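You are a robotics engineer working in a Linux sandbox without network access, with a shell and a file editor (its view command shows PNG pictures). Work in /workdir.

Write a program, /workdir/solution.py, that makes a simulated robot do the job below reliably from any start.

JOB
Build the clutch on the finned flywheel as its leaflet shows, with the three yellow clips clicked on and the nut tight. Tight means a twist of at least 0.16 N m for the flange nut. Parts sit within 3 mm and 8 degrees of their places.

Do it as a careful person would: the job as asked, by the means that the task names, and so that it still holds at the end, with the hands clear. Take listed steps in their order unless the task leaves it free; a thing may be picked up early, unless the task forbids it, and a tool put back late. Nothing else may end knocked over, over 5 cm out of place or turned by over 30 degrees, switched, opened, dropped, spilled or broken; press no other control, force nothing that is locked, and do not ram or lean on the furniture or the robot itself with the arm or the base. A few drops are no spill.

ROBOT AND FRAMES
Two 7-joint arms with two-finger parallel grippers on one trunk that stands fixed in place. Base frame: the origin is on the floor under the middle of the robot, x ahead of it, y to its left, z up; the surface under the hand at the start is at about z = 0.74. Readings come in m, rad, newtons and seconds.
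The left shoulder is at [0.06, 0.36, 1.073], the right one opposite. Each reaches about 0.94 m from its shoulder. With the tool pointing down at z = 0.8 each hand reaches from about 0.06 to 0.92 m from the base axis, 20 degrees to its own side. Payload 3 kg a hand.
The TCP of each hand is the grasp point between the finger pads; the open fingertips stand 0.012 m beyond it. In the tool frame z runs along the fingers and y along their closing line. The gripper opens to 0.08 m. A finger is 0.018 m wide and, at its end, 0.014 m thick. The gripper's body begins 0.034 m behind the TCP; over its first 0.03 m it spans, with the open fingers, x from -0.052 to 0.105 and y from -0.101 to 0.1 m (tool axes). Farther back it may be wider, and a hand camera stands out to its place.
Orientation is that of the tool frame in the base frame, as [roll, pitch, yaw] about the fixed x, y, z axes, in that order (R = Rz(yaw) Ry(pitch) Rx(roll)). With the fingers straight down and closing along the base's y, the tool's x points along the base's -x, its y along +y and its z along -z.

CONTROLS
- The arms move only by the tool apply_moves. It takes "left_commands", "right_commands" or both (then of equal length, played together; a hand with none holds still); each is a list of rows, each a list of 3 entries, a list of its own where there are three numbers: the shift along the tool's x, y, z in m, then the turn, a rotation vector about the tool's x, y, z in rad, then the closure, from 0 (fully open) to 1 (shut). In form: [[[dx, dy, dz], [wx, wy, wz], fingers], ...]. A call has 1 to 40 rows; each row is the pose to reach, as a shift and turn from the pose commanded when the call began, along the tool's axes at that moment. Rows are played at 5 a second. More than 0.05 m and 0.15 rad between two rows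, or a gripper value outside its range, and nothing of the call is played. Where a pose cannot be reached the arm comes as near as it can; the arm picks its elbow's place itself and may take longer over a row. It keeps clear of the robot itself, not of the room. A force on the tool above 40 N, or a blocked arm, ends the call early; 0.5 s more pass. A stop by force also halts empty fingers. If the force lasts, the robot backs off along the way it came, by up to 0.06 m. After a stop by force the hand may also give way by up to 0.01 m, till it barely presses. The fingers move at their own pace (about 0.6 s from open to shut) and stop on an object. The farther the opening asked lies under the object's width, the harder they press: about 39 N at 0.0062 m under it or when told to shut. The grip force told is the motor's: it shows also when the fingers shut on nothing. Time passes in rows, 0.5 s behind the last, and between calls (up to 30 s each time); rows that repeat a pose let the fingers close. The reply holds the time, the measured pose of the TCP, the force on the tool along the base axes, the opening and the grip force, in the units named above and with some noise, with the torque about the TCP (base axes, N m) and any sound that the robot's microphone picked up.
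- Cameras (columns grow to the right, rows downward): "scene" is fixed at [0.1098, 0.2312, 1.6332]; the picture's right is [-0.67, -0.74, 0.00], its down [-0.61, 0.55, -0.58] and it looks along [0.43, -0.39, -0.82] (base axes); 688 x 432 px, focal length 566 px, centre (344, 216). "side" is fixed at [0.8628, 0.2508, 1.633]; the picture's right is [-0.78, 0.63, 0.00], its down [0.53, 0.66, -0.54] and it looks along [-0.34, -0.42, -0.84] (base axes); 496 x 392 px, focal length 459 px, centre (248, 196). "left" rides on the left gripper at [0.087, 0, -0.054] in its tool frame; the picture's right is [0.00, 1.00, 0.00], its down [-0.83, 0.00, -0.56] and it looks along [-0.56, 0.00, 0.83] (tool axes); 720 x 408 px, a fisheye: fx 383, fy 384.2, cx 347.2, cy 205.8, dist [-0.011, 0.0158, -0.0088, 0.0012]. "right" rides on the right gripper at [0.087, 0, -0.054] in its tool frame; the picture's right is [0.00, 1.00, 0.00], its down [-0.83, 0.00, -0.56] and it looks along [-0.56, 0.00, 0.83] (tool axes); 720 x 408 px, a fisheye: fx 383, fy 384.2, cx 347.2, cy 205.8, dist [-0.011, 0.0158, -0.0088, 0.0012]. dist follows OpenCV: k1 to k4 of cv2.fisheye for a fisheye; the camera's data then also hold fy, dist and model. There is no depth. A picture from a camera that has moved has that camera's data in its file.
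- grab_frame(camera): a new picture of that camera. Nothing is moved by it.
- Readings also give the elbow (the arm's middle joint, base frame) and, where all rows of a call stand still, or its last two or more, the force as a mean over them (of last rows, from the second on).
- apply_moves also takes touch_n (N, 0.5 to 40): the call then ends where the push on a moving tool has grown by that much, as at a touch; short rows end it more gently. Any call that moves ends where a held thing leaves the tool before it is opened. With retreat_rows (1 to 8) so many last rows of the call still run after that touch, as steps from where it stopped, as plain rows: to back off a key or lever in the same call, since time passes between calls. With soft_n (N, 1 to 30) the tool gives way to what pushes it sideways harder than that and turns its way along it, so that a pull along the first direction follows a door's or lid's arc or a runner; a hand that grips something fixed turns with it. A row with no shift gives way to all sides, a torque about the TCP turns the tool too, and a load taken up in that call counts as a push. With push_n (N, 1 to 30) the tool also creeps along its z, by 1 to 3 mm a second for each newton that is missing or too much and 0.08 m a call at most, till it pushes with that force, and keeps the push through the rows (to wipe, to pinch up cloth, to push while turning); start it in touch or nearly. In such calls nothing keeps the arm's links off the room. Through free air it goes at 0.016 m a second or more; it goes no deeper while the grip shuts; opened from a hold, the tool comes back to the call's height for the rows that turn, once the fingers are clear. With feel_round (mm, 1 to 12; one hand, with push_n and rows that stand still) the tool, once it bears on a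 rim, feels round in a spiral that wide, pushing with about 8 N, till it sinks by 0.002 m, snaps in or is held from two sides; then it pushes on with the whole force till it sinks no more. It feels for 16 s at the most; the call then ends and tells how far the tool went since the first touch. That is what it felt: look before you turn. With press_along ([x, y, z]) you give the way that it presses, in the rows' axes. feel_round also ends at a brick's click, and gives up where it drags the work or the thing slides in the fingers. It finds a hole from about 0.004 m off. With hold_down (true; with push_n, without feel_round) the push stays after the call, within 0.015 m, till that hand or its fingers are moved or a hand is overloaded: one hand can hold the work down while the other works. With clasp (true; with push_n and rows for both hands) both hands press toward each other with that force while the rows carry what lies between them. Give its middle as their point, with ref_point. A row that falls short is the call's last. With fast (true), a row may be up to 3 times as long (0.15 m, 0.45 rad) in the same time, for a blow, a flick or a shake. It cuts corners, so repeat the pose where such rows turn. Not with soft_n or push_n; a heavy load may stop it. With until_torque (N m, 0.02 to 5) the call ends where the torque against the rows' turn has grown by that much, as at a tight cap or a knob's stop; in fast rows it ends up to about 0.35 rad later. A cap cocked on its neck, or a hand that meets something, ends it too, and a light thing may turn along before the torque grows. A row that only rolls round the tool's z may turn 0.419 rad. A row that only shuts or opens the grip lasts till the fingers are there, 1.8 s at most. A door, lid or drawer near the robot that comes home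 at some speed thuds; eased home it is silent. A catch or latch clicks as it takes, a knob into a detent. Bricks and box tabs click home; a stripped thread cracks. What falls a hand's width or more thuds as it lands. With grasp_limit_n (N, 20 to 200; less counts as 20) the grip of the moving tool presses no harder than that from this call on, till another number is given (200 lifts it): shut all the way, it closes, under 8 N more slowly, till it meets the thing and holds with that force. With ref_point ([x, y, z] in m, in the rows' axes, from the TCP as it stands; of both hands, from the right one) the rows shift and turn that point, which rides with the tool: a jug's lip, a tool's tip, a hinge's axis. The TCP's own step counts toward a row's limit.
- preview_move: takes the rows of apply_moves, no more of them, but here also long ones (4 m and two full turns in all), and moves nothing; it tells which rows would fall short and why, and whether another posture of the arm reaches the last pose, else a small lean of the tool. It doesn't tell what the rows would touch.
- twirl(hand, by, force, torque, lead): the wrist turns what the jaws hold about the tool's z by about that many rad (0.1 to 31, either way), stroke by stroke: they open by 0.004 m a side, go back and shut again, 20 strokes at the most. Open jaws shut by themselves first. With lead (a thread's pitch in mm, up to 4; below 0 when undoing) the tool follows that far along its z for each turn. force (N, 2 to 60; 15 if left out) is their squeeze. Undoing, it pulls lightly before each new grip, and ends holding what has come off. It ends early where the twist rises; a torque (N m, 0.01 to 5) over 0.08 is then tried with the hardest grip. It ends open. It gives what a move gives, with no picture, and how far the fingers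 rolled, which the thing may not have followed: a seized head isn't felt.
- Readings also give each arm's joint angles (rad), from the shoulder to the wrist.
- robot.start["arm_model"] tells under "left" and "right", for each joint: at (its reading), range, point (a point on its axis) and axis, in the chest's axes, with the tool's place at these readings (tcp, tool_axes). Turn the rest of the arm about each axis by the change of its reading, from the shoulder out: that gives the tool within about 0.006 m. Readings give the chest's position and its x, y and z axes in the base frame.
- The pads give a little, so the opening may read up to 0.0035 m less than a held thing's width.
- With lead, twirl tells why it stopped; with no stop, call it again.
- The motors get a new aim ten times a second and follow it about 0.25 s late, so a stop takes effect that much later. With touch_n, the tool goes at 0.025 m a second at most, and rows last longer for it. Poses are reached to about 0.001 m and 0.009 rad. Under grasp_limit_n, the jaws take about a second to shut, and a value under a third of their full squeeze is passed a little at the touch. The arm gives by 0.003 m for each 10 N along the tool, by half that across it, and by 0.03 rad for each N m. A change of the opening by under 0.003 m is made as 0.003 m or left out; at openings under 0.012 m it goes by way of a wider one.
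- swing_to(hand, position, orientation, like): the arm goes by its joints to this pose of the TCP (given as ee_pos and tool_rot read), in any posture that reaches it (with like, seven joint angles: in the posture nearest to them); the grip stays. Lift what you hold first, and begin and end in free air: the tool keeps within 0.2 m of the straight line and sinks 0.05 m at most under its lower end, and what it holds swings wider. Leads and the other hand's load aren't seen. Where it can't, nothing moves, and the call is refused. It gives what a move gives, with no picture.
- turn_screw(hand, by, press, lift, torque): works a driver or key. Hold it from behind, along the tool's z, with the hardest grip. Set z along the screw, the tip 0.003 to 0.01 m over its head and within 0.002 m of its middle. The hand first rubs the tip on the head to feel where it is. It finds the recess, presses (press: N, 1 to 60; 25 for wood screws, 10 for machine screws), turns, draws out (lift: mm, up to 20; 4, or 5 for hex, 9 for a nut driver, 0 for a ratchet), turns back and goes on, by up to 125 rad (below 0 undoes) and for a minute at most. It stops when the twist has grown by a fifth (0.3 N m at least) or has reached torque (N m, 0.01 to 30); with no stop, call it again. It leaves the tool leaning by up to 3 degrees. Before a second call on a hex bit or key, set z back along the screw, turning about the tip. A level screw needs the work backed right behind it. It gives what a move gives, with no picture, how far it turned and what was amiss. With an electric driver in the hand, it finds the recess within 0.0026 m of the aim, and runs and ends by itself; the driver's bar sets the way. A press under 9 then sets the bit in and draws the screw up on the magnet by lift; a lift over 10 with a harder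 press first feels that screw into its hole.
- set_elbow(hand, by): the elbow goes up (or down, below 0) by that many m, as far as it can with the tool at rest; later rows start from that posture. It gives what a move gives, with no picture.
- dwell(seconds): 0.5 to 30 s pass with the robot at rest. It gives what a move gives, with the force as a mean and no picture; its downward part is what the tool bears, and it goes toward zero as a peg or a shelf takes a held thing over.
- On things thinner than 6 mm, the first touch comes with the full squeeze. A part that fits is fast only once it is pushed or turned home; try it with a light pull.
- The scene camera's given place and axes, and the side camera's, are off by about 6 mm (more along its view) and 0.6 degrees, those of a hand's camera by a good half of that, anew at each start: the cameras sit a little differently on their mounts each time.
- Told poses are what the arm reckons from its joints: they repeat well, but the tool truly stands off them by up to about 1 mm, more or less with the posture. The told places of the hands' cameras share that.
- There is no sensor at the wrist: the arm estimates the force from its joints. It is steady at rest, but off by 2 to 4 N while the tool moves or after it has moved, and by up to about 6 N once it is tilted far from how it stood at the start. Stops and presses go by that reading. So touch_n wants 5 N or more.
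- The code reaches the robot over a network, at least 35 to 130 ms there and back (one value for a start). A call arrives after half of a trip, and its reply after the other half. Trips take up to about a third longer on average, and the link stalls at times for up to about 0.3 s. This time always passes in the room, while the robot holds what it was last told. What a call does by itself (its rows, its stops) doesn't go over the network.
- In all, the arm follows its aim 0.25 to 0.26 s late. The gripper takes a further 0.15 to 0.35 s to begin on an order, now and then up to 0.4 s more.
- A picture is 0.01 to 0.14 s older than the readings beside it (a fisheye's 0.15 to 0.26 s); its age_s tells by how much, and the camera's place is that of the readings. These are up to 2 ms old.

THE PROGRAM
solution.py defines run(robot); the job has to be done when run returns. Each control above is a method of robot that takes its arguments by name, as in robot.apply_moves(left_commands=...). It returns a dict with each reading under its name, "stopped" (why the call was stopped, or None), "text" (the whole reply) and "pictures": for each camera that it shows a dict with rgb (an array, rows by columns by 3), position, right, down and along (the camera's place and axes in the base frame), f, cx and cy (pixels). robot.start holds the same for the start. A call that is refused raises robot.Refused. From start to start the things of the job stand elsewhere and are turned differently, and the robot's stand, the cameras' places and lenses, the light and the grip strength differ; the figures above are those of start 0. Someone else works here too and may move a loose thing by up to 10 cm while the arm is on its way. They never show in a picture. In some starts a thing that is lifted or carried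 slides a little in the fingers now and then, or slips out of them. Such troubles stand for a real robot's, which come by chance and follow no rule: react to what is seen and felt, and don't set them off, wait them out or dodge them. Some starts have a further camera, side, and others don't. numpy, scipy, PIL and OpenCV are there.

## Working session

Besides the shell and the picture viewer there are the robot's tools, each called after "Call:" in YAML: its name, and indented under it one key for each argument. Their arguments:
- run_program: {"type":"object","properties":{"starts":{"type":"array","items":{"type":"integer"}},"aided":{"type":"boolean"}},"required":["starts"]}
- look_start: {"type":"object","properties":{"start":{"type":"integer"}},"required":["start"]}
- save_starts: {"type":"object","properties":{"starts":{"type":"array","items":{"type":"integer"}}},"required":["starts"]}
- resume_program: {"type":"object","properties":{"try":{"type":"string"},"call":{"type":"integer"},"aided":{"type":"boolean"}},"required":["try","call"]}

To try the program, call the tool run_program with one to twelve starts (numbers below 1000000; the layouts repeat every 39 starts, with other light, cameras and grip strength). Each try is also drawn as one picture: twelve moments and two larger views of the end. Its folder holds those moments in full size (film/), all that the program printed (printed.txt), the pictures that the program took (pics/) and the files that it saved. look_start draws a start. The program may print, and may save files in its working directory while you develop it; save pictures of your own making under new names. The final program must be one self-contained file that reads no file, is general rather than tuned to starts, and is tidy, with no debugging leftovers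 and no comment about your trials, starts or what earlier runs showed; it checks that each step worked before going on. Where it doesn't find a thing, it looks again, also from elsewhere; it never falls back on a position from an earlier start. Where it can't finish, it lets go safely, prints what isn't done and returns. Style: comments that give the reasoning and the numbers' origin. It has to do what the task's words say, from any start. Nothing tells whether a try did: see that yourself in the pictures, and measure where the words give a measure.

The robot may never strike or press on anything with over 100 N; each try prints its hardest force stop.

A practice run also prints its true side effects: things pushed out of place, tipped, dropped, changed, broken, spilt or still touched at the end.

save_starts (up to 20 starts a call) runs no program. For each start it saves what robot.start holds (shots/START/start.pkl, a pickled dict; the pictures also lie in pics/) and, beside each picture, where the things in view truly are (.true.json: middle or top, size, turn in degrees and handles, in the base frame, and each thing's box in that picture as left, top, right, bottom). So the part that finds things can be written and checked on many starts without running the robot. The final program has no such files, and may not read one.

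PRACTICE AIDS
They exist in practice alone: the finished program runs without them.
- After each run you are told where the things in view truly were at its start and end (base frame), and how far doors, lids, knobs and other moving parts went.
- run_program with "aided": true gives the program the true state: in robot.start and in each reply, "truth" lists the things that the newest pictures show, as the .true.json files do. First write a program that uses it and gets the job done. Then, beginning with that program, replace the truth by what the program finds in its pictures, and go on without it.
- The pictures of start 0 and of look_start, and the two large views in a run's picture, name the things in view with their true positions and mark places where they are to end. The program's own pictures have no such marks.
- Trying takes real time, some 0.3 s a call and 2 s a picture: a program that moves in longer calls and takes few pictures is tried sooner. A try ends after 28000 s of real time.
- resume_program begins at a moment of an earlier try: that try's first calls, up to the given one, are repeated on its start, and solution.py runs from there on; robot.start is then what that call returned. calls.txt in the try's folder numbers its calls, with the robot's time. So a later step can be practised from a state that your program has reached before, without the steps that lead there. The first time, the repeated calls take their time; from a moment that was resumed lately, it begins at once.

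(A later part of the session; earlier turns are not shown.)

```bash
cd /workdir && cat src/50_bench.py
```

```text
# ---------------------------------------------------------------------------
# What stands where
# ---------------------------------------------------------------------------

TABLE = 0.74            # about; measured more closely at the flywheel
CELL = 5 * MM           # of the map of heights
TALL = 0.45             # height given to a wall: above the wrist at any work pose
KIT = {DRUM: 1, BUSH: 1, SHOE: 3, NUT: 1, CLIP: 3, SHIM: 3}


class Part:
    """A shape and where it was last measured to be."""

    def __init__(self, shape, pose):
        self.shape, self.pose = shape, pose
        self.axis = UP          # where its axis pointed when a hand last let go of it

    @property
    def middle(self):
        return self.pose(self.shape.middle)

    @property
    def yaw(self):
        return self.pose.yaw if self.shape.period and not self.fallen else 0.0

    @property
    def fallen(self):
        """Whether it has fallen over, or leans on something at least as high as the rack's base."""
        return self.pose.tilt > min(UPRIGHT, 2.5 * MM / self.shape.radius)

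    def rims(self):
        return np.vstack(corners(self.shape, self.pose))

    def hide_in(self, view):
        for points in corners(self.shape, self.pose):
            view.cover(points)


def on_table(shape):
    """The doubt in the pose of a part whose height is known."""
    return spread(3, 0.1, 0, 0.05 * bool(shape.period))


def share_coloured(view, points, colour):
    """The share of these points that the picture shows in this colour; hidden ones count half."""
    pixels = view.project(points)
    return view.tinted(pixels, colour).sum() / ((len(points) + view.shows(pixels).sum()) / 2)


def coloured(view, shape, pose):
    """Whether the part's top shows its colour; glare or a neighbour may take half of it."""
    return share_coloured(view, pose(shape.skin), shape.colour) > 0.45


def believed(view, shape, pose, least, behind=None):
    """Whether the part is there. Glare can wash a colour out, so a very good match is believed without it."""
    return match([view], shape, pose, behind) > (least if coloured(view, shape, pose) else 0.85)


def find(views, shape, level):
    """The likeliest poses of a part in pictures from on high, best first."""
    seen = []
    for view in views:
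        # From 0.3 m up, the picture is sharp enough within 0.24 m of this point.
        ahead = view.camera.pos + 0.13 * heading(bearing(view.camera.axes[:, 2]))
        for score, pose in search(view, shape, np.append(ahead[:2], level), 0.24, max(MM, shape.radius / 30), 10):
            pose = fit([view], shape, pose, spread(2, turn=0.05), (3, 2, 2))
            # The leaflet shows the same parts, but not with wood round them. The drum may have the flywheel under it.
            around = arc(shape.radius / MM + (22 if shape is DRUM else 8), 0)[:, :3] + pose(shape.middle)
            if coloured(view, shape, pose) and share_coloured(view, around, WOOD) > 0.2:
                seen.append((score * match([view], shape, pose), pose))
    # A part scores 0.6 or more, a shim 0.5 and a laden flywheel 0.35; things that only look like them, less.
    poses, least = [], {SHIM: 0.38, DISC: 0.3}.get(shape, 0.52)
    for merit, pose in sorted(seen, key=lambda s: -s[0]):
        if merit > least and all(apart(pose(shape.middle), p(shape.middle)) > max(shape.radius, 0.014) for p in poses):
            poses.append(pose)
    return poses


def stand_clip(views, place):
    """The pose of a clip that stands here on one of its ends. Its outline is the same either way; the bore tells."""
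    bore = moved(arc(4.1, CLIP_TOP), Pose(place))
    bore_up = np.mean([~np.isnan(view.misses(bore, 3)[0]) for view in views]) > 0.6
    return Pose(place) @ CLIP_FLIPPED if bore_up else Pose(place)


def odd_points(views, centre, half, cell, known):
    """Points just above the table at which something, but none of the known parts, hides the wood.

    A bright part mirrors the wood in its lower faces. So several heights are tried, and one picture in four may differ.
    """
    offsets, points = np.arange(-half, half, cell), []
    for height in (4, 11, 18):
        grid = centre + np.stack(np.meshgrid(offsets, offsets, height * MM), axis=-1)[:, :, 0]
        shown = wood = 0
        for view in views:
            pixels = view.project(grid)
            shown, wood = shown + view.shows(pixels), wood + view.wooden(pixels)
        odd = (shown > 1) & (wood <= shown / 4)
        for part in known:
            odd &= np.linalg.norm((grid - part.middle)[..., :2], axis=2) > part.shape.radius * (part.shape is not RACK)
        points.append(grid[odd])
    return np.vstack(points)


def shake(views, shape, pose):
    """A fit may settle with only some of the edges right. So it is begun anew 3 mm or 0.25 rad off, in every way."""
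    centre = Pose(shape.middle + shape.height / 2 * UP)
    for _ in range(3):
        starts = [(pose @ centre).nudged(way * step) @ centre.inverse()
                  for step in spread(3, 3, 0.25, 0.25) for way in (1, -1)]
        poses = [fit(views, shape, start, spread(3, 3, 0.12, 0.15), (9, 5, 3, 2)) for start in starts]
        pose = max([pose] + poses, key=lambda p: evidence(views, shape, p))
    return pose


def convincing(views, part):
    """Among so many attitudes, one fits by chance in some picture; a part that is there fits in all that show it."""
    found = [hits([view], part.shape, part.pose) for view in views]
    shares = [some.mean() for some in found if len(some) >= 15]
    inside = np.vstack([0.75 * rims + 0.25 * rims.mean(axis=0) for rims in corners(part.shape, part.pose)])
    # Wood in deep shade comes close to bronze.
    tinted = any(share_coloured(view, inside, part.shape.colour) > 0.4 > share_coloured(view, inside, SHADED_WOOD)
                 for view in views)
    # A shoe may show only its lining's colour. Its edges then have to make up for that: chance gives 180 at best.
    return len(shares) > 1 and min(shares) > 0.5 and (tinted or evidence(views, part.shape, part.pose) > 230)


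def find_any_way(views, shape, spot):
    """The part as it lies at this spot, whichever way up, and how well it matches: 0 if it is not there."""
    # Upright, leaning on something, on either side (a flange tips it to 1.85 rad) or on its head.
    # The drum is too broad to turn over in so short a fall.
    tilts = {SHIM: (0, 0.5, 1.0, 1.5), DRUM: (0, 0.25, 0.5, 1.0, 1.57)}.get(shape, (0, 0.6, 1.57, 1.85, np.pi, -1.57))
    # The spot may be off by a third of the part's radius, and a mm is about 3 px.
    size = max(shape.radius / MM, 14)
    poses, reaches = [], [reach for reach in (40, 24, 14, 9, 5, 3, 2) if reach <= size]
    for tilt in tilts:
        for yaw in np.arange(24 if shape.period or 0 < tilt < np.pi else 1) * TURN / 24:
            # The shoe is tilted about its length; for the other parts one axis is as good as another.
            part = Part(shape, Pose(axes=spin(yaw * UP) @ spin(tilt * heading(SHOE_TURN + np.pi / 2))))
            low, high = part.rims().min(axis=0), part.rims().max(axis=0)
            start = Pose(spot - (low + high * (1, 1, 0)) / (2, 2, 1), part.pose.axes)
            poses.append(fit(views, shape, start, spread(0.3 * size, 1.5, 0.12, 0.15), reaches))
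    pose = shake(views, shape, max(poses, key=lambda p: evidence(views, shape, p)))
    merit = match(views, shape, pose) * convincing(views, Part(shape, pose))
    # A part that stands within 2 mm of the table's height stands squarely on it.
    foot = pose(shape.middle + shape.height / 2 * UP) - shape.height / 2 * UP
    if standing := abs(foot[2] - spot[2]) < 2 * MM:
        foot[2] = spot[2]
    if shape is CLIP and abs(pose.axes[2, 2]) > 0.95:
        pose = stand_clip(views, foot)
    elif pose.tilt < UPRIGHT and standing:
        pose = Pose.flat(foot, pose.yaw * bool(shape.period)) @ Pose(-shape.middle)
    return Part(shape, pose), merit


def find_rack(views, near):
    """Wood on wood shows faintly, and one side of a rib passes for the other; so all places along it are tried."""
    starts = [fit(views, RACK, pose, on_table(RACK))
              for view in views for _, pose in search(view, RACK, near, 0.075, 0.7 * MM, 2)]
    poses = sorted((start @ Pose((x * MM, 0, 0)) for start in starts for x in range(-58, 59, 2)),
                   key=lambda p: -match(views, RACK, p))[:8]
    pose = likeliest(views, RACK, [fit(views, RACK, p, on_table(RACK)) for p in poses])
    if pose is None or match(views, RACK, pose) < 0.35:
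        raise Trouble("the shims' rack is not to be seen")
    return Part(RACK, pose)


class Bench:
    """The table with the kit on it, and whatever else stands in the hands' way."""

    def __init__(self):
        self.level = TABLE
        self.flywheel, self.rack, self.loose = None, None, []
        self.seated = []                    # (shape, pose on the flywheel)
        self.pending = None                 # the same for a part that is not yet known to be home
        self.spots = []                     # places where something unknown has come to lie
        self.usual = None                   # the points that hid the wood when the kit was still complete
        self.ghosts = []                    # (shape, place) where a closer look showed no such part
        self.top = None                     # the table top, less what stands on it and is not of the kit
        self.mishaps = []                   # (hand, position, yaw) of grips that failed
        self.fixtures = np.zeros((0, 3))    # points on the walls, the leaflet and other people's things
        self.bare = np.zeros((0, 3))        # points well inside the table top

    def parts(self):
        return [part for part in [self.flywheel, self.rack] + self.loose if part]

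    def obstacles(self, *but):
        return np.vstack([self.fixtures] + [part.rims() for part in self.parts() if part not in but])

    def count_seated(self, shape):
        return sum(s is shape for s, _ in self.seated)

    def missing(self, shape):
        return self.count_seated(shape) + sum(part.shape is shape for part in self.loose) < KIT[shape]

    def on_top(self, point):
        """Whether a point lies on the table top, as that was mapped with the kit complete."""
        return self.top is None or self.top.query(point[:2])[0] < 6 * MM

    def note(self, seated=None, pending=None):
        """Keep the flywheel's shape up to date with what is on it."""
        self.seated += [seated] * bool(seated)
        self.pending = pending
        self.flywheel.shape = assembly(self.seated, pending)

    def odd_spots(self, views, centre, half, cell, known):
        """Places where something unknown, of a part's size, has come to lie; nearest first."""
        points = odd_points(views, centre, half, cell, known)
        if self.usual:      # else a part at the foot of a wall would merge with that
            points = points[self.usual.query(points)[0] > 4 * MM]
        cells = tuple(np.round((points - centre + half)[:, :2].T / cell).astype(int))
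        odd = np.zeros([int(2 * half / cell) + 2] * 2, bool)
        odd[cells] = True
        labels = ndimage.label(odd)[0]
        # A shim on its edge hides 25 square mm, the drum 5300.
        areas = np.bincount(labels.ravel()) * (cell / MM) ** 2
        spots = [centre + np.append(np.argwhere(labels == i).mean(axis=0) * cell - half, 0)
                 for i in range(1, len(areas)) if 15 < areas[i] < 8000]
        return sorted(filter(self.on_top, spots), key=lambda spot: apart(spot, centre))

    def add(self, part):
        """Take in a part that was so far mapped as something unknown."""
        self.loose.append(part)
        # The map blurs a part by some 20 mm. What is far higher than any part stays, as it must be a wall.
        close = spatial.KDTree(part.rims()[:, :2]).query(self.fixtures[:, :2])[0] < 0.025
        self.fixtures = self.fixtures[~close | (self.fixtures[:, 2] > self.level + 0.07)]

    def over_rack(self, points):
        """Whether any of these points lies within the rack's outline."""
        return bool(self.rack) and (abs(self.rack.pose.inverse()(points)[..., :2]) < (0.062, 0.014)).all(axis=-1).any()

    def racked(self, part):
        return part.shape is SHIM and self.over_rack(part.middle)

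    def off_rib(self, point):
        """How far along the rack a point lies from the middle of the nearest rib, in mm."""
        return min((self.rack.pose.inverse()(point)[0] / MM - rib for rib in RIBS), key=abs)

    def find_rest(self, views, shim):
        """How a shim lies: flat on the table, the rack or a rib, or leaning on a rib at 35 degrees."""
        poses = []
        for height, tilt in ((0, 0), (RACK_TOP, 0), (RIB_TOP, 0), (10.5, 0.6), (10.5, -0.6)):
            centre = np.append(shim.middle[:2], self.level + height * MM)
            for _, pose in search(views[0], SHIM, centre, 0.015, 0.4 * MM, 2):
                pose = Pose(pose.pos, spin(tilt * self.rack.pose.axes[:, 1]))
                poses.append(fit(views, SHIM, pose, spread(3, 0.5, 0.1 * bool(tilt))))
                poses[-1].pos[2] = centre[2]
        return max(poses, key=lambda p: match(views, SHIM, fit(views, SHIM, p, spread(1, 1))), default=shim.pose)

    def find_flywheel(self, views):
        """Its rim gives its place, and its pins or the parts on them its turn."""
        places = [pose.pos for pose in find(views, DISC, self.level) if self.on_top(pose.pos)][:2]
        if self.count_seated(BUSH):
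            # The drum hides much of the flywheel, and is then the better mark.
            places += [pose.pos - DRUM_SEAT * MM * UP for pose in find(views, DRUM, self.level + DRUM_SEAT * MM)[:1]]
        if not places:
            raise Trouble("the flywheel is not to be seen")

        def nearest(place):
            return sorted(views, key=lambda view: apart(view.tool.pos, place))[:3]

        place = max(places, key=lambda p: sum(match([view], DISC, fit([view], DISC, Pose(p), spread(1)))
                                              for view in nearest(p)))
        whole = assembly(self.seated, self.pending)
        return Part(whole, self.choose_third(nearest(place), turn_to_match(nearest(place), whole, Pose(place))))

    def choose_third(self, views, pose):
        """The flywheel's thirds look alike. Parts that only some of them bear tell them apart, else its last turn."""
        def merit(pose):
            seen = [believed(view, shape, fit([view], shape, pose @ seat, spread(1.5, turn=0.05)), 0.5)
                    for shape, seat in self.seated if self.count_seated(shape) < KIT[shape] for view in views]
            return sum(seen), -abs(wrap(pose.yaw - (self.flywheel or pose).yaw))

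        return max((Pose.flat(pose.pos, pose.yaw + third) for third in THIRDS), key=merit)

    def take_in(self, views):
        """Find all parts anew. Each is then left out of the pictures, lest a hole in it pass for a small part."""
        self.flywheel, self.loose = self.find_flywheel(views), []
        for view in views:
            self.flywheel.hide_in(view)
        for shape in filter(self.missing, KIT):
            # A shim lies up to 15 mm above the table; it is sought at a height in between.
            for pose in find(views, shape, self.level + 11 * MM * (shape is SHIM)):
                part = Part(shape, pose)
                ghost = any(s is shape and apart(place, part.middle) < 0.008 for s, place in self.ghosts)
                if self.missing(shape) and self.on_top(part.middle) and not ghost:
                    self.loose.append(part)
                    for view in views:
                        part.hide_in(view)
        # This square holds all that a survey pictures.
        everywhere = (views, np.array([0.65, -0.12, self.level]), 0.55, 2.5 * MM, self.parts())
        self.spots = self.odd_spots(*everywhere)
        top = self.map_out(views)
        if self.top is None and not any(map(self.missing, KIT)):
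            self.top, self.usual = spatial.KDTree(top[:, :2]), spatial.KDTree(odd_points(*everywhere))

    def map_out(self, views):
        """Map the heights: a point in the air is free if some picture shows the table behind it. Returns the top."""
        grid = np.stack(np.meshgrid(np.arange(0.25, 1.15, CELL), np.arange(-0.8, 0.65, CELL), self.level,
                                    indexing="ij"), axis=-1)[:, :, 0]
        height = np.full(grid.shape[:2], TALL)
        for view in views:
            wood = abs(view.colour() - WOOD[0]) < WOOD[1]
            wood = cv2.erode(wood.astype(np.uint8) & view.clear, np.ones((3, 3), np.uint8))
            for rise in np.arange(0, 0.13, 0.01):
                free = view.sample(wood, view.project(grid + rise * UP), cv2.INTER_NEAREST) > 0
                height[free] = np.minimum(height[free], rise)
        for part in self.parts():       # these are known more closely by their shapes
            height[np.linalg.norm((grid - part.middle)[..., :2], axis=2) < part.shape.radius + 0.02] = 0
        height[(height < 0.015) & (ndimage.grey_opening(height, 3) == 0)] = 0       # specks in the grain
        # The table top is the largest level patch. Where it ends to either side, a wall is assumed.
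        patches = ndimage.label(ndimage.binary_opening(height == 0, np.ones((5, 5))))[0]
        top = patches == np.bincount(patches[patches > 0]).argmax()
        height[:, ~top.any(axis=0)] = TALL
        for j in np.flatnonzero(top.any(axis=0)):
            first, last = np.flatnonzero(top[:, j])[[0, -1]]
            # On the robot's side the table just ends. On the far side the leaflet leans back at 61 degrees.
            height[:first, j] = 0
            height[last:, j] = np.minimum(1.8 * (grid[last:, j, 0] - grid[last, j, 0]), TALL)
        # Only the tops and the steep faces are kept, as points 15 mm apart. Places to put things keep 50 mm from them.
        foot = ndimage.minimum_filter(height, 3)
        self.fixtures = np.vstack([(grid + (height - drop)[..., None] * UP)[(height - drop > foot) & (height > 0)]
                                   for drop in np.arange(0, TALL, 0.015)])
        self.bare = grid[::2, ::2][ndimage.binary_erosion(top, iterations=10)[::2, ::2]]
        return grid[top]
```

```bash
cd /workdir && grep -n "INJECT\|Setback\|Putting\|While" runs/068_start194/log.txt | head -40; echo; grep -n "INJECT\|Setback\|Putting\|While" runs/068_start195/log.txt | head -40; cat dev/trace.py
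```

```text
237: 170   206   PRINT INJECT shoe clip [ 689. -321.]
241: 173   211  PRINT Setback 1: the shoe has left the fingers.
360: 259   321  PRINT Setback 2: the jaws closed to 0.0 mm on the shoe.
719: 508   644  PRINT Setback 3: the right hand did not get where it was sent.
978: 709   908   PRINT INJECT drum near 4.7 [443. -69.]
982: 712   912  PRINT Setback 4: the drum has left the fingers.
1175: 853  1122  PRINT Setback 5: the flywheel is not where it was.
1378:1011  1381  PRINT Setback 6: the flywheel is not where it was.
1553:1144  1594  PRINT Setback 7: the flywheel is not where it was.
1732:1281  1800  PRINT Setback 8: the flywheel is not where it was.
1935:1439  2066  PRINT Setback 9: the flywheel is not where it was.
2096:1563  2241  PRINT Setback 10: the flywheel is not where it was.
2289:1712  2496  PRINT Setback 11: the flywheel is not where it was.
2475:1855  2723  PRINT Setback 12: the flywheel is not where it was.

152: 113   141   PRINT INJECT shim flywheel [ 479. -144.]
156: 116   145  PRINT Setback 1: the shim has left the fingers.
316: 234   278  PRINT Setback 2: the shim has left the fingers.
757: 538   627   PRINT INJECT bush nut [697. -46.]
761: 541   631  PRINT Setback 3: the bush has left the fingers.
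945: 692   821  PRINT Setback 4: the left hand did not get where it was sent.
950: 693   823  PRINT While putting down: the left hand did not get where it was sent.
1080: 790   943   PRINT INJECT drum near 3.9 [ 433. -141.]
1084: 793   947  PRINT Setback 5: the drum has left the fingers.
1289: 948  1174  PRINT Setback 6: the flywheel is not where it was.
1462:1082  1374  PRINT Setback 7: the flywheel is not where it was.
1647:1228  1591  PRINT Setback 8: the flywheel is not where it was.
1808:1352  1764  PRINT Setback 9: the flywheel is not where it was.
1991:1495  1981  PRINT Setback 10: the flywheel is not where it was.
2150:1628  2164  PRINT Setback 11: the drum has left the fingers.
2333:1772  2379  PRINT Setback 12: the flywheel is not where it was.


# ---- development tracing ----
import re, json, functools, time, traceback, builtins
np.set_printoptions(suppress=True, linewidth=250)
_LOG = open('log.txt', 'w', buffering=1); _VIEWS = open('views.jsonl', 'w', buffering=1)
_S = dict(depth=0, n=0, pic=0, t=0, truth=[], known={}, job=None)
def log(*a): builtins.print('%4d %5.0f' % (_S['n'], _S['t']), ' ' * _S['depth'], *a, file=_LOG)
def print(*a): builtins.print(*a); log('PRINT', *a)
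def mm(v): return np.round(np.array(v) * 1000, 1)
def ps(p): return '%s y%.1f t%.2f' % (mm(p.pos - [0, 0, 0.74]), np.degrees(p.yaw), p.tilt)
_KNOWN = ('hardest press', 't:', 'left_', 'right_', 'chest', 'left joints', 'right joints', 'stops so far', 'truth')
class _Robot:
    def __init__(s, r): s.r = r; s.start = r.start; s.Refused = r.Refused
    def __getattr__(s, k):
        def call(**kw):
            rep = getattr(s.r, k)(**kw); _S['n'] += 1; _S['t'] = rep.get('t', _S['t'])
            if k == 'grab_frame':
                _S['pic'] += 1; _S['truth'] = rep.get('truth', [])
                for t in _S['truth']:
                    old = _S['known'].setdefault(t['name'], [])
                    if not any(np.linalg.norm(np.array(o) - t['centre']) < 0.004 for o in old):
                        old.append(t['centre'])
                        if _S['pic'] > 12 and t['centre'][2] < 0.775 + 0.03 * ('flywheel' in t['name']): log('   truth new', t['name'], t['centre'], t['yaw'], t['tilt'])
            elif k != 'dwell':
                side = 'left' if 'left_commands' in kw or kw.get('hand') == 'left' else 'right'
                opts = {a: b for a, b in kw.items() if 'commands' not in a} if k != 'swing_to' else 'swing'
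                extra = [l[:110] for l in rep['text'].split('\n') if not l.startswith(_KNOWN)]
                hp = [l for l in rep['text'].split('\n') if l.startswith('hardest press')]
                if hp and max(map(float, re.findall(r'[0-9]+\.?[0-9]*', hp[0])), default=0) > 30: extra += [hp[0][:110]]
                log('.', side[0], mm(np.array(rep[side + '_ee_pos']) - [0, 0, 0.74]), 'o%.1f g%.0f' % (1000 * rep[side + '_opening'], rep[side + '_grasp_force']), 'F', rep[side + '_contact_force'], 'Tz', rep[side + '_torque'][2], 'e%d' % (1000 * rep[side + '_elbow'][1]), opts or '', extra or '')
            return rep
        return call
def _wrap(cls, name, before=None, after=None):
    f = getattr(cls, name)
    @functools.wraps(f)
    def g(*a, **k):
        if before: log(name, before(*a, **k))
        _S['depth'] += 1
        try: r = f(*a, **k)
        finally: _S['depth'] -= 1
        if after: log(name + ' ->', after(r, *a, **k))
        return r
    setattr(cls, name, g)
_match = match
def match(views, shape, pose, behind=None):
    _S['m'] = m = _match(views, shape, pose, behind); return m
def _tr(shape, p):
    c = [t for t in _S['truth'] if shape.name in t['name']]
    if not c: return ''
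    mid = p(shape.middle + [0, 0, shape.height / 2]); t = min(c, key=lambda t: np.linalg.norm(t['centre'] - mid))
    return 'TRUTH-est %s tilt %s' % (mm(t['centre'] - mid).round(0), t['tilt'])
def _look(r, h):
    j = _S['job']; b = j.bench; P = lambda p: (p.pos.tolist(), p.axes.tolist())
    _VIEWS.write(json.dumps(dict(pic=_S['pic'], call=_S['n'], side=h.side, opening=h.opening, pose=P(h.pose), mount=P(h.mount), told=P(h.told_mount), wood=h.wood and (h.wood.real, h.wood.imag), level=b.level,
        fw=b.flywheel and P(b.flywheel.pose), seated=[(s.name, P(p)) for s, p in b.seated], pending=b.pending and (b.pending[0].name, P(b.pending[1])), loose=[(p.shape.name, P(p.pose)) for p in b.loose], rack=b.rack and P(b.rack.pose), load=h.load and (h.load.part.shape.name, P(h.load.held)), truth=_S['truth'])) + '\n')
    return 'pic %d yaw %.2f lean %.2f' % (_S['pic'], h.yaw, h.lean)
_g = lambda g, part: "%s %s " % (part.shape.name, ps(part.pose)) + ("%s yaw %.2f lean %.2f feel %d" % (g.hand.side, g.stance(part)[1], g.lean, g.hold.feel) if g else "no grip")
_wrap(Hand, 'look', None, _look)
_wrap(Handler, 'survey', lambda j, **k: k, lambda r, j, **k: 'fw %s; ' % ps(j.bench.flywheel.pose) + '; '.join('%s %s' % (p.shape.name, mm(p.middle[:2]).round()) for p in j.bench.loose))
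_wrap(Bench, 'map_out', None, lambda r, b, v: np.savez('map.npz', fixtures=b.fixtures, bare=b.bare))
_wrap(Handler, 'look_at_shims', None, lambda r, j: ps(j.bench.rack.pose))
_wrap(Bench, 'find_rest', None, lambda r, b, v, s: '%s m%.2f %s' % (ps(r), match(v, SHIM, r), _tr(SHIM, r)))
_wrap(Handler, 'locate', None, lambda r, j, v, p, *a: '%s %s %s m%.2f %s' % (r, p.shape.name, ps(p.pose), _S['m'], _tr(p.shape, p.pose)))
_wrap(Handler, 'examine', lambda j, p, g: _g(g, p))
_wrap(Handler, 'take', lambda j, p, g: _g(g, p))
_wrap(Handler, 'put_down', lambda j, h, *a: h.load.part.shape.name)
_ml = Handler.measure_load
def _measure_load(j, h, v):
    import copy; w = copy.copy(v); w.clear = v.clear.copy(); l = h.load; sh = l.part.shape; old = l.held
    try: _ml(j, h, v)
    finally: log('load', sh.name, mm(l.held(sh.middle)), 'shift', mm(l.held(sh.middle) - old(sh.middle)), 'tilt %.2f m%.2f' % ((v.tool @ l.held).tilt, _match([w], sh, v.tool @ l.held)), _tr(sh, v.tool @ l.held))
Handler.measure_load = _measure_load
_wrap(Job, 'prepare', lambda j: '', lambda r, j: '%s fw %s m%.2f mount %s' % (j.worker.side, ps(j.bench.flywheel.pose), _S['m'], mm(j.worker.mount.pos - j.worker.told_mount.pos)))
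_wrap(Handler, 'study', lambda j, pl, sh, *a: '%s %s' % ([s.name for s in sh], mm(pl[:2])), lambda p, *a: p and '%s %s ax %s %s' % (p.shape.name, ps(p.pose), p.pose.axes[:, 2].round(2), _tr(p.shape, p.pose)))
_faw = find_any_way
def find_any_way(views, shape, spot):
    r = _faw(views, shape, spot); log('  any_way', shape.name, mm(spot[:2]), ps(r[0].pose), 'merit %.2f m%.2f' % (r[1], _match(views, shape, r[0].pose))); _S['m'] = r[1]; return r
_wrap(Handler, 'route', None, lambda r, *a: (len(r[0]), r[1]))
_wrap(Handler, 'carry', None, lambda r, *a: r)
_wrap(Handler, 'find_fallen', lambda j: 'spots %s' % ([mm(x[:2]).round().tolist() for x in j.bench.spots]))
_wrap(Job, 'tip_flywheel', lambda j: '')
_wrap(Job, 'clear_stud', lambda j: '')
_rf = refit
def refit(view, shape, pose, doubt, way):
    r = _rf(view, shape, pose, doubt, way); log('  refit', shape.name, mm((r(shape.middle) - pose(shape.middle)) @ view.tool.axes), 'm%.2f' % _match([view], shape, r)); return r
_wrap(Job, 'push_home', lambda j, s, f: s.name)
_wrap(Job, 'fetch', lambda j, p, *a: p.shape.name)
_wrap(Job, 'mount', lambda j, s: '======== ' + s.name)
_wrap(Job, 'measure_flywheel', None, lambda r, j, *a: '%s m%.2f' % (ps(j.bench.flywheel.pose), _S['m']))
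_wrap(Job, 'line_up', lambda j, s: '', lambda r, j, s: 'goal %s off %s' % (mm(r - [0, 0, 0.74]), mm(j.worker.pos - r)))
_wrap(Job, 'lower', None, lambda r, *a, **k: mm(r))
_wrap(Job, 'find_on_seat', None, lambda r, j, sh, seat, *a: '%s %s m%.2f %s' % (sh.name, r and '%s y%.1f t%.2f' % (mm(r.pos - seat.pos), np.degrees(r.yaw - seat.yaw), r.tilt), _S['m'], r and _tr(sh, j.bench.flywheel.pose @ r)))
_wrap(Handler, 'locate_by_drum', None, lambda r, j, v: r and ps(j.bench.flywheel.pose))
_wrap(Job, 'pull_tight', lambda j, i: i, lambda r, *a: r)
_wrap(Job, 'make_sure', lambda j, s, seat: s.name)
_init = Job.__init__
def _jinit(j, robot): _init(j, robot); _S['job'] = j
Job.__init__ = _jinit
_run = run
def run(robot):
    try: _run(_Robot(robot))
    except Exception: log(traceback.format_exc()); builtins.print(traceback.format_exc()[-600:])
```

```bash
cd /workdir && cat src/10_base.py src/20_shapes.py
```

```text
"""Builds the clutch on the finned flywheel, in its leaflet's order: shims, shoes, clips, bush, drum, nut.

The pins leave the parts about half a millimetre of play, and the cameras' told places are several millimetres
off. So all seeing is done with the hand cameras, which are first calibrated on the finger pads and the flywheel,
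and parts are measured by fitting their known edges to the pictures.

A survey from above finds the kit and maps whatever else stands about. One hand then builds; parts that it cannot
take upright are first brought nearer, or rolled upright, by either hand. Each part is measured on the table, in
the fingers and over its pin, and is looked for on its seat before the next is taken. A step that fails raises
Trouble: the hands let go, the table is surveyed anew, and the job goes on from what is seated.
"""
from itertools import product

import cv2
import numpy as np
from scipy import fft, ndimage, spatial
from scipy.spatial.transform import Rotation

MM = 0.001
TURN = 2 * np.pi
UP = np.array([0.0, 0.0, 1.0])


class Trouble(Exception):
    """A step did not work out; the text says what was seen or felt."""


class Slid(Trouble):
    """A part is still in the fingers, but not as it was taken."""


# ---------------------------------------------------------------------------
# Frames
# ---------------------------------------------------------------------------

def spin(vector):
    """The matrix of a rotation vector."""
    return Rotation.from_rotvec(vector).as_matrix()


def heading(angle):
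    """The level unit vector at this angle from the x axis; bearing is its inverse."""
    return np.array([np.cos(angle), np.sin(angle), 0.0])


def bearing(vector):
    return np.arctan2(vector[1], vector[0])


def wrap(angle, period=TURN):
    return (angle + period / 2) % period - period / 2


def apart(a, b):
    """Distance between two points as seen from above."""
    return np.hypot(a[0] - b[0], a[1] - b[1])


class Pose:
    """A frame's place and axes. Called on points, it takes them from that frame into the outer one."""

    def __init__(self, pos=(0, 0, 0), axes=np.eye(3)):
        self.pos = np.array(pos, float)
        self.axes = axes

    @classmethod
    def flat(cls, pos, yaw=0.0):
        return cls(pos, spin(yaw * UP))

    def __call__(self, points):
        return np.asarray(points, float) @ self.axes.T + self.pos

    def __matmul__(self, other):
        return Pose(self(other.pos), self.axes @ other.axes)

    def inverse(self):
        return Pose(-self.pos @ self.axes, self.axes.T)

    def nudged(self, step):
        """Shifted by step[:3] and turned about its own origin by step[3:]."""
        return Pose(self.pos + step[:3], spin(step[3:]) @ self.axes)

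    @property
    def yaw(self):
        return bearing(self.axes[:, 0])

    @property
    def tilt(self):
        return np.arccos(np.clip(self.axes[2, 2], -1, 1))


def tool_axes(yaw, lean=0.0):
    """Fingers down. At yaw 0 the camera is on the robot's side and looks ahead.

    A lean turns the tool about its closing line; above 0 it lowers the camera.
    """
    return spin(yaw * UP) @ spin([0, -lean, 0]) @ np.diag([-1.0, 1.0, -1.0])


def tool_pose(pos, yaw, lean=0.0):
    """The tool's pose at a stance, which is its position, yaw and lean."""
    return Pose(pos, tool_axes(yaw, lean))


def back_to(height, pos, yaw, lean):
    """The point at this height on the tool's axis."""
    axis = tool_axes(yaw, lean)[:, 2]
    return pos + axis * (height - pos[2]) / axis[2]


# ---------------------------------------------------------------------------
# The parts. Sizes are in mm, measured in calibrated pictures of the kit; a
# part's origin is in the middle of its underside.
# ---------------------------------------------------------------------------

RING = 25.35            # radius on which the flywheel's pins stand
GUIDE = 1.257           # from a pivot pin anticlockwise to its shoe's guide pin
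DISC_TOP = 20.0         # this and the following: heights above the flywheel's underside
PIVOT_TOP = 39.6
COLLAR_TOP = 30.0
SHAFT_TOP = 60.0
STUD_TOP = 72.5
DRUM_SEAT = 22.0
THIRDS = np.arange(3) * TURN / 3

# Colours on a scale where white is 0 and the table 1 (see View.colour), each with the leeway for shade and glare.
WOOD_CHROMA = 0.25 + 0.28j
WOOD = (1.05, 0.33)
SHADED_WOOD = (1.48 + 0.15j, 0.27)
GREY = (0.2, 0.45)
COPPER = (2.05 - 0.15j, 0.73)
BRONZE = (1.8 + 0.8j, 0.7)
YELLOW = (2.4 + 1.4j, 1.2)


def arc(radius, z, start=0.0, end=TURN, at=(0, 0), count=None):
    """Points on a level circle, each with the direction in which the edge runs."""
    count = count or int(np.clip(radius * abs(end - start) / 1.5, 8, 60))
    a = start + (np.arange(count) + 0.5) * (end - start) / count
    c, s, o = np.cos(a), np.sin(a), np.zeros(count)
    return np.c_[(at[0] + radius * c) * MM, (at[1] + radius * s) * MM, o + z * MM, -s, c, o]


def line(a, b, count=5):
    """The same for a straight edge. Its ends are left out, as other edges meet it there."""
    a, b = np.array(a, float), np.array(b, float)
    along = (b - a) / np.linalg.norm(b - a)
    points = a + np.linspace(0.15, 0.85, count)[:, None] * (b - a)
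    return np.c_[points * MM, np.tile(along, (count, 1))]


def polygon(corners, z, count=5):
    return np.vstack([line((*a[:2], z), (*b[:2], z), count)
                      for a, b in zip(corners, np.roll(corners, 1, axis=0))])


def facing(eye, at=(0, 0)):
    """The bearing of the eye (in m) from a point (in mm)."""
    return bearing(eye[:2] / MM - np.asarray(at)[:2])


def near(eye, radius, z, at=(0, 0), half=1.3):
    """The stretch of a circle that is turned toward the eye."""
    a = facing(eye, at)
    return arc(radius, z, a - half, a + half, at)


def far(eye, radius, z, at=(0, 0), half=1.6):
    """The stretch that is turned away. Rims are chamfered, so it is often another circle that shows there."""
    a = facing(eye, at) + np.pi
    return arc(radius, z, a - half, a + half, at)


def flanks(eye, radius, low, high, at=(0, 0), count=5):
    """The two outlines of an upright cylinder."""
    half = np.arccos(min(1.0, radius / max(apart(eye / MM, at), 1e-6)))
    feet = [np.asarray(at)[:2] + radius * heading(facing(eye, at) + s * half)[:2] for s in (1, -1)]
    return np.vstack([line((*foot, low), (*foot, high), count) for foot in feet])


def moved(edges, pose):
    return np.c_[pose(edges[:, :3]), edges[:, 3:] @ pose.axes.T]


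class Shape:
    """What a part looks like.

    face     edges of its level top face, which look the same from everywhere
    sides    function of the eye: edges that shift with the point of view
    solids   upright cylinders (x, y, radius, low, high) that make up its bulk
    skin     points on its top where its colour shows
    colour   that colour and its leeway
    period   turn after which it looks the same; 0 for a round part
    under    further edges, which show when it lies on its side or on its head
    """

    def __init__(self, name, face, sides, solids, skin, colour, period=0.0, under=()):
        self.name, self.face, self.sides, self.period = name, np.vstack(face), sides, period
        self.skin, self.colour, self.under = skin[:, :3], colour, list(under)
        self.solids = np.array(solids, float) * MM
        self.height = self.solids[:, 4].max()
        self.middle = np.append(self.solids[:, :2].mean(axis=0), 0.0)
        self.radius = max(apart(s, self.middle) + s[2] for s in self.solids)

    def edges(self, eye, every=False):
        """The edges for an eye at this place in the part's frame; with every, those underneath too."""
        return np.vstack(self.sides(eye) + self.under * bool(every))


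def hidden(points, eye, solids):
    """Which of the points lie behind one of the cylinders."""
    ray = eye - points
    x, y, radius, low, high = solids.T[:, :, None]
    rise = np.where(abs(ray[:, 2]) < 1e-6, 1e-6, ray[:, 2])
    # The stretch of each ray that lies between a cylinder's ends, and how near it comes to the axis there.
    ends = np.sort([(low - points[:, 2]) / rise, (high - 0.3 * MM - points[:, 2]) / rise], axis=0)
    first, last = np.maximum(ends[0], 0), np.minimum(ends[1], 1)
    dx, dy = x - points[:, 0], y - points[:, 1]
    s = (dx * ray[:, 0] + dy * ray[:, 1]) / (ray[:, 0] ** 2 + ray[:, 1] ** 2 + 1e-12)
    s = np.clip(s, first, last)
    miss = np.hypot(dx - s * ray[:, 0], dy - s * ray[:, 1])
    # The 0.3 mm keep a cylinder from hiding its own outline.
    return ((first < last) & (miss < radius - 0.3 * MM)).any(axis=0)


PIVOTS = [RING * heading(a)[:2] for a in THIRDS]
GUIDES = [RING * heading(a + GUIDE)[:2] for a in THIRDS]


def disc_sides(eye):
    return [far(eye, 50.5, 19.6, half=2.0), near(eye, 50.9, 18.9, half=1.0), near(eye, 51, 4.0, half=0.8)]


def flywheel_sides(eye):
    edges = disc_sides(eye) + [near(eye, 12.8, DISC_TOP), far(eye, 12.85, 29.55),
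                               flanks(eye, 5.85, 36, 59, count=9), flanks(eye, 3.95, 63, 71)]
    for pivot, guide in zip(PIVOTS, GUIDES):
        edges += [flanks(eye, 3.9, 21, 38, pivot, 8), far(eye, 2.6, PIVOT_TOP, pivot, 1.0)[::2],
                  flanks(eye, 1.85, 23, 30, guide, 3)]
    return edges


# What shows of the flywheel whatever is on it: its rim, beside a bulk as large as the drum.
DISC = Shape("flywheel", [arc(50, 19.8)], disc_sides,
             [(0, 0, 50.8, 0, 19.0), (0, 0, 41, 20, 46)], arc(46, DISC_TOP), GREY)
FLYWHEEL = Shape(
    "flywheel", [DISC.face], flywheel_sides,
    [(0, 0, 50.8, 0, 19.0), (0, 0, 12.7, 20, 30), (0, 0, 5.9, 30, SHAFT_TOP), (0, 0, 4, 60, STUD_TOP)]
    + [(*p, 3.9, 20, 38.5) for p in PIVOTS] + [(*g, 1.9, 20, 31) for g in GUIDES],
    DISC.skin, GREY, TURN / 3)

SHIM_THICK = 1.5
SHIM = Shape(
    "shim", [arc(8.4, SHIM_THICK), arc(4.4, SHIM_THICK)],
    lambda eye: [far(eye, 8.4, SHIM_THICK, half=1.9), near(eye, 4.55, SHIM_THICK, half=1.7)],
    [(0, 0, 8.4, 0, SHIM_THICK)], arc(6.4, SHIM_THICK), COPPER)

# The shims lie on the ribs of a wooden rack, or have slid off them. Its x axis runs along it.
RIBS, RIB_TOP, RACK_TOP = (-46, 0, 46), 15.0, 6.0
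RACK_FACE = [polygon([(x - 5, -13), (x + 5, -13), (x + 5, 13), (x - 5, 13)], RIB_TOP) for x in RIBS]
RACK = Shape(
    "rack", RACK_FACE,
    lambda eye: RACK_FACE + [line((-60, s * 13, RACK_TOP), (60, s * 13, RACK_TOP), 24) for s in (1, -1)]
    + [line((s * 60, -13, RACK_TOP), (s * 60, 13, RACK_TOP), 8) for s in (1, -1)],
    [(x, y, 5, RACK_TOP, RIB_TOP) for x in RIBS for y in (-9, 0, 9)]
    + [(x, 0, 13, 0, RACK_TOP) for x in range(-48, 49, 12)],
    line((-60, 0, RACK_TOP), (60, 0, RACK_TOP), 24), (1.2, 0.5), np.pi)

# A shoe's origin is the centre of its curve, which comes to lie on the shaft.
SHOE_TOP = 11.8
SHOE_TURN = 0.558       # the direction square to its length
# Its two holes, the pivot's boss, the inner curve, the outer one with its lining, the blunt end, the white arrow.
SHOE_FACE = [
    arc(4.3, SHOE_TOP, at=PIVOTS[0]), arc(2.85, SHOE_TOP, at=GUIDES[0]),
    arc(8.55, SHOE_TOP, -3.0, 0.0, PIVOTS[0]), arc(16.4, SHOE_TOP, 0.05, 1.45),
    arc(34.0, SHOE_TOP - 0.2, 0.0, 1.45), arc(36.3, SHOE_TOP - 0.3, 0.3, 1.45),
    line((*17 * heading(1.53)[:2], SHOE_TOP), (*34 * heading(1.53)[:2], SHOE_TOP), 8),
    polygon([(25.1, 14.3), (19.0, 10.8), (15.5, 20.3)], SHOE_TOP, 4)]
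SHOE = Shape(
    "shoe", SHOE_FACE, lambda eye: SHOE_FACE,
    [(*PIVOTS[0], 8.4, 0, SHOE_TOP)]
    + [(*26.4 * heading(a)[:2], 9.7, 0, SHOE_TOP) for a in (0.35, 0.65, 0.95, 1.25)],
    arc(30.5, SHOE_TOP, 0.2, 1.4), GREY, TURN, [edges * (1, 1, 0, 1, 1, 1) for edges in SHOE_FACE[:-1]])

# A clip is a cap that is open at its lower end.
CLIP_TOP = 8.7
CLIP_FLIPPED = Pose(CLIP_TOP * MM * UP, spin((np.pi, 0, 0)))
CLIP = Shape(
    "clip", [arc(6.7, CLIP_TOP)],
    lambda eye: [far(eye, 6.55, 8.5, half=1.3), near(eye, 6.85, 0), flanks(eye, 6.85, 0, 8, count=4)],
    [(0, 0, 6.85, 0, CLIP_TOP)], arc(4, CLIP_TOP), YELLOW, under=[arc(6.85, 0), arc(6.55, 8.5), arc(4.1, 0)])

# The bush stands on its wider end.
BUSH_FLANGE, BUSH_TOP = 13.8, 32.0
BUSH = Shape(
    "bush", [arc(9.8, BUSH_TOP), arc(6.45, BUSH_TOP)],
    lambda eye: [far(eye, 9.5, BUSH_TOP), near(eye, 6.45, BUSH_TOP, half=1.5),
                 flanks(eye, 10.45, 15, 30, count=7), flanks(eye, 13.85, 0, 12), near(eye, 13.85, 0)],
    [(0, 0, 13.85, 0, BUSH_FLANGE), (0, 0, 10.45, BUSH_FLANGE, BUSH_TOP)], arc(8.2, BUSH_TOP), BRONZE,
    under=[arc(13.85, 0), arc(6.45, 0), arc(13.85, BUSH_FLANGE), arc(9.8, BUSH_TOP)])

# The drum stands on its open side; its web has six holes round the hub.
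DRUM_WEB, DRUM_TOP = 23.7, 39.1
DRUM_HOLES = [arc(5.4, DRUM_WEB, at=27.8 * heading(a), count=10) for a in np.arange(6) * TURN / 6]
DRUM = Shape(
    "drum", [arc(41.2, DRUM_WEB)] + DRUM_HOLES,
    lambda eye: [far(eye, 41.2, DRUM_WEB, half=1.8), near(eye, 41.3, 0.3, half=1.0), arc(16.8, DRUM_TOP),
                 near(eye, 11.2, DRUM_TOP, half=1.5)] + DRUM_HOLES,
    [(0, 0, 41.2, 0, DRUM_WEB), (0, 0, 16.8, DRUM_WEB, DRUM_TOP)], arc(37, DRUM_WEB), GREY, TURN / 6)

# The nut's x axis is square to a pair of its flats, 19 mm apart.
NUT_TOP = 14.0
NUT_FACE = [polygon([11.0 * heading((k + 0.5) * TURN / 6) for k in range(6)], NUT_TOP), arc(4.2, NUT_TOP)]
NUT = Shape(
    "nut", NUT_FACE,
    lambda eye: NUT_FACE + [arc(13.45, 2.6)],
    [(0, 0, 13.4, 0, 2.6), (0, 0, 10.4, 2.6, NUT_TOP)], arc(7, NUT_TOP), GREY, TURN / 6,
    [arc(13.45, 0), arc(4.2, 0)])


def assembly(seated, pending=None):
    """The flywheel with these (shape, seat) pairs on it, as one shape. A pending one only hides things."""
    def sides(eye):
        return flywheel_sides(eye) + [moved(shape.edges(seat.inverse()(eye)), seat) for shape, seat in seated]

    solids = [FLYWHEEL.solids] + [
        np.c_[seat(shape.solids[:, :3] * (1, 1, 0))[:, :2], shape.solids[:, 2], shape.solids[:, 3:] + seat.pos[2]]
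        for shape, seat in seated + [pending] * bool(pending)]
    whole = Shape("flywheel", [DISC.face], sides, np.vstack(solids) / MM, DISC.skin, GREY, TURN / 3)
    whole.middle, whole.radius = DISC.middle, DISC.radius
    return whole
```

```bash
cd /workdir && sed -n 982,1380p runs/068_start194/log.txt | grep -v "route ->\|look ->\| \. [lr] " | cut -c1-200 | head -90
```

```text
 712   912  PRINT Setback 4: the drum has left the fingers.
 713   914  prepare 
 713   914   survey {}
 753   955    map_out -> None
 753   955   survey -> fw [450.2 -66.7   0.1] y30.0 t0.00; nut [ 562. -378.]
 753   955   survey {'again': True}
 820  1030    map_out -> None
 820  1030   survey -> fw [450.5 -66.4   0.1] y36.0 t0.00; nut [ 562. -377.]
 820  1030   look_at_shims -> [595.   39.7  -0.1] y89.6 t0.00
 820  1030   find_fallen spots [[827.0, 85.0], [875.0, -342.0], [910.0, 102.0], [940.0, 105.0], [982.0, 104.0], [540.0, -528.0], [828.0, -528.0], [675.0, 327.0], [832.0, -532.0], [852.0, -528.0], [578
 820  1030    study ['drum'] [450.5 -66.4]
 830  1049       any_way drum [475.5 -66.4] [465.8 -83.5  73.4] y-94.2 t1.80 merit 0.00 m0.30
 830  1049       any_way drum [463.  -44.8] [436.3 -42.2  70.4] y-77.6 t1.81 merit 0.00 m0.18
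 830  1049       any_way drum [438.  -44.8] [425.8 -55.8  69. ] y-38.8 t1.63 merit 0.00 m0.21
 830  1049       any_way drum [425.5 -66.4] [418.3 -82.8  67.9] y-62.1 t1.63 merit 0.00 m0.26
 830  1049       any_way drum [438.  -88.1] [421.  -84.4  63.8] y-83.4 t1.70 merit 0.00 m0.26
 830  1049       any_way drum [463.  -88.1] [447.8 -99.8  64.3] y-61.0 t1.78 merit 0.00 m0.21
 830  1049    study -> None
 830  1049    study ['drum'] [910.  102.5]
 830  1049    study -> None
 830  1049    study ['drum'] [ 875.  -342.5]
 830  1049    study -> None
 830  1049    study ['drum'] [982.4 104.3]
 830  1049    study -> None
 830  1049    study ['drum'] [810.  387.5]
 840  1095       any_way drum [743.8 339.9] [742.1 308.5  51.6] y-50.7 t1.54 merit 0.00 m0.48
 840  1095       any_way drum [810.  387.5] [787.  391.8  37. ] y-20.6 t1.69 merit 0.00 m0.35
 840  1095    study -> None
 840  1095    study ['drum'] [ 827.5 -527.5]
 840  1095    study -> None
 840  1095    study ['drum'] [ 852.5 -527.5]
 840  1095    study -> None
 845  1113    locate -> False drum [450.5 -66.4  22.1] y66.0 t0.00 m0.24 
 845  1113   locate_by_drum -> None
 845  1113   locate -> True flywheel [447.8 -68.9   0.1] y36.6 t0.00 m0.63 
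 845  1113  prepare -> right fw [447.8 -68.9   0.1] y36.6 t0.00 m0.63 mount [-3.8  2.8 11.9]
 845  1113  make_sure drum
 848  1117    measure_flywheel -> [447.6 -68.8   0.2] y36.5 t0.00 m0.61
 848  1117   find_on_seat -> drum None m0.27 None
 851  1120    measure_flywheel -> [447.9 -69.1   0.1] y36.6 t0.00 m0.74
 851  1120   find_on_seat -> drum None m0.26 None
 851  1120  mount ======== drum
 851  1120   make_sure drum
 853  1122       locate -> False drum [447.8 -69.1  22.2] y67.0 t0.00 m0.17 
 853  1122      locate_by_drum -> None
 853  1122      locate -> False flywheel [447.8 -69.1   0.2] y37.0 t0.00 m0.33 
 853  1122  PRINT Setback 5: the flywheel is not where it was.
 853  1122  prepare 
 853  1122   survey {}
 893  1166    map_out -> None
 893  1166   survey -> fw [450.8 -66.8   0.1] y32.0 t0.00; nut [ 562. -378.]
 893  1166   survey {'again': True}
 963  1245    map_out -> None
 963  1245   survey -> fw [450.5 -67.3   0.1] y-18.0 t0.00; nut [ 563. -377.]
 963  1245   look_at_shims -> [595.   39.7  -0.1] y89.6 t0.00
 963  1245   find_fallen spots [[439.0, -124.0], [826.0, 83.0], [875.0, -342.0], [951.0, 105.0], [990.0, 104.0], [645.0, -528.0], [540.0, -528.0], [1008.0, 110.0], [828.0, -528.0], [675.0, 328.0], [83
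 963  1245    study ['drum'] [450.5 -67.3]
 973  1264       any_way drum [475.5 -67.3] [461.7 -84.3  77.8] y-70.7 t1.67 merit 0.00 m0.35
 973  1264       any_way drum [463.  -45.6] [451.8 -43.3  57.7] y-80.1 t1.86 merit 0.00 m0.33
 973  1264       any_way drum [438.  -45.6] [426.  -56.4  68.4] y-38.0 t1.62 merit 0.00 m0.25
 973  1264       any_way drum [425.5 -67.3] [417.2 -79.8  67.9] y-60.3 t1.60 merit 0.00 m0.25
 973  1264       any_way drum [438.  -88.9] [420.6 -84.1  62. ] y-75.5 t1.61 merit 0.00 m0.25
 973  1264       any_way drum [463.  -88.9] [447.9 -89.9  57.4] y-81.5 t1.53 merit 0.00 m0.22
 973  1264    study -> None
 973  1264    study ['drum'] [ 439.4 -124.4]
 983  1308       any_way drum [401.  -86.8] [439.3 -87.1  36.9] y26.8 t2.19 merit 0.00 m0.52
 983  1308       any_way drum [396.9 -69.3] [417.6 -91.1  49.4] y-63.8 t2.26 merit 0.00 m0.22
 983  1308       any_way drum [ 439.4 -124.4] [445.1 -77.5  26.1] y-176.8 t1.71 merit 0.00 m0.79
 983  1308    study -> None
 983  1308    study ['drum'] [1007.5  110. ]
 983  1308    study -> None
 983  1308    study ['drum'] [ 975.3 -527.9]
 983  1308    study -> None
 983  1308    study ['drum'] [1007.8 -499.7]
 983  1308    study -> None
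 983  1308    study ['drum'] [825.8  83.3]
 996  1344       any_way drum [831.5  88.3] [845.2 110.7  33.9] y131.9 t1.97 merit 0.00 m0.17
 996  1344       any_way drum [825.8  83.3] [818.4  94.   36.8] y175.6 t1.59 merit 0.00 m0.26
 996  1344    study -> None
 996  1344    study ['drum'] [578.5 361.5]
1006  1368       any_way drum [579.4 362.4] [566.7 360.   50.5] y-116.6 t2.05 merit 0.00 m0.19
1006  1368    study -> None
1011  1381    locate -> False drum [450.5 -67.3  22.1] y12.0 t0.00 m0.23 
1011  1381   locate_by_drum -> None
1011  1381   locate -> False flywheel [450.5 -67.3   0.1] y-18.0 t0.00 m0.28 
1011  1381  PRINT Setback 6: the flywheel is not where it was.
1011  1381  prepare 
1011  1381   survey {}
```

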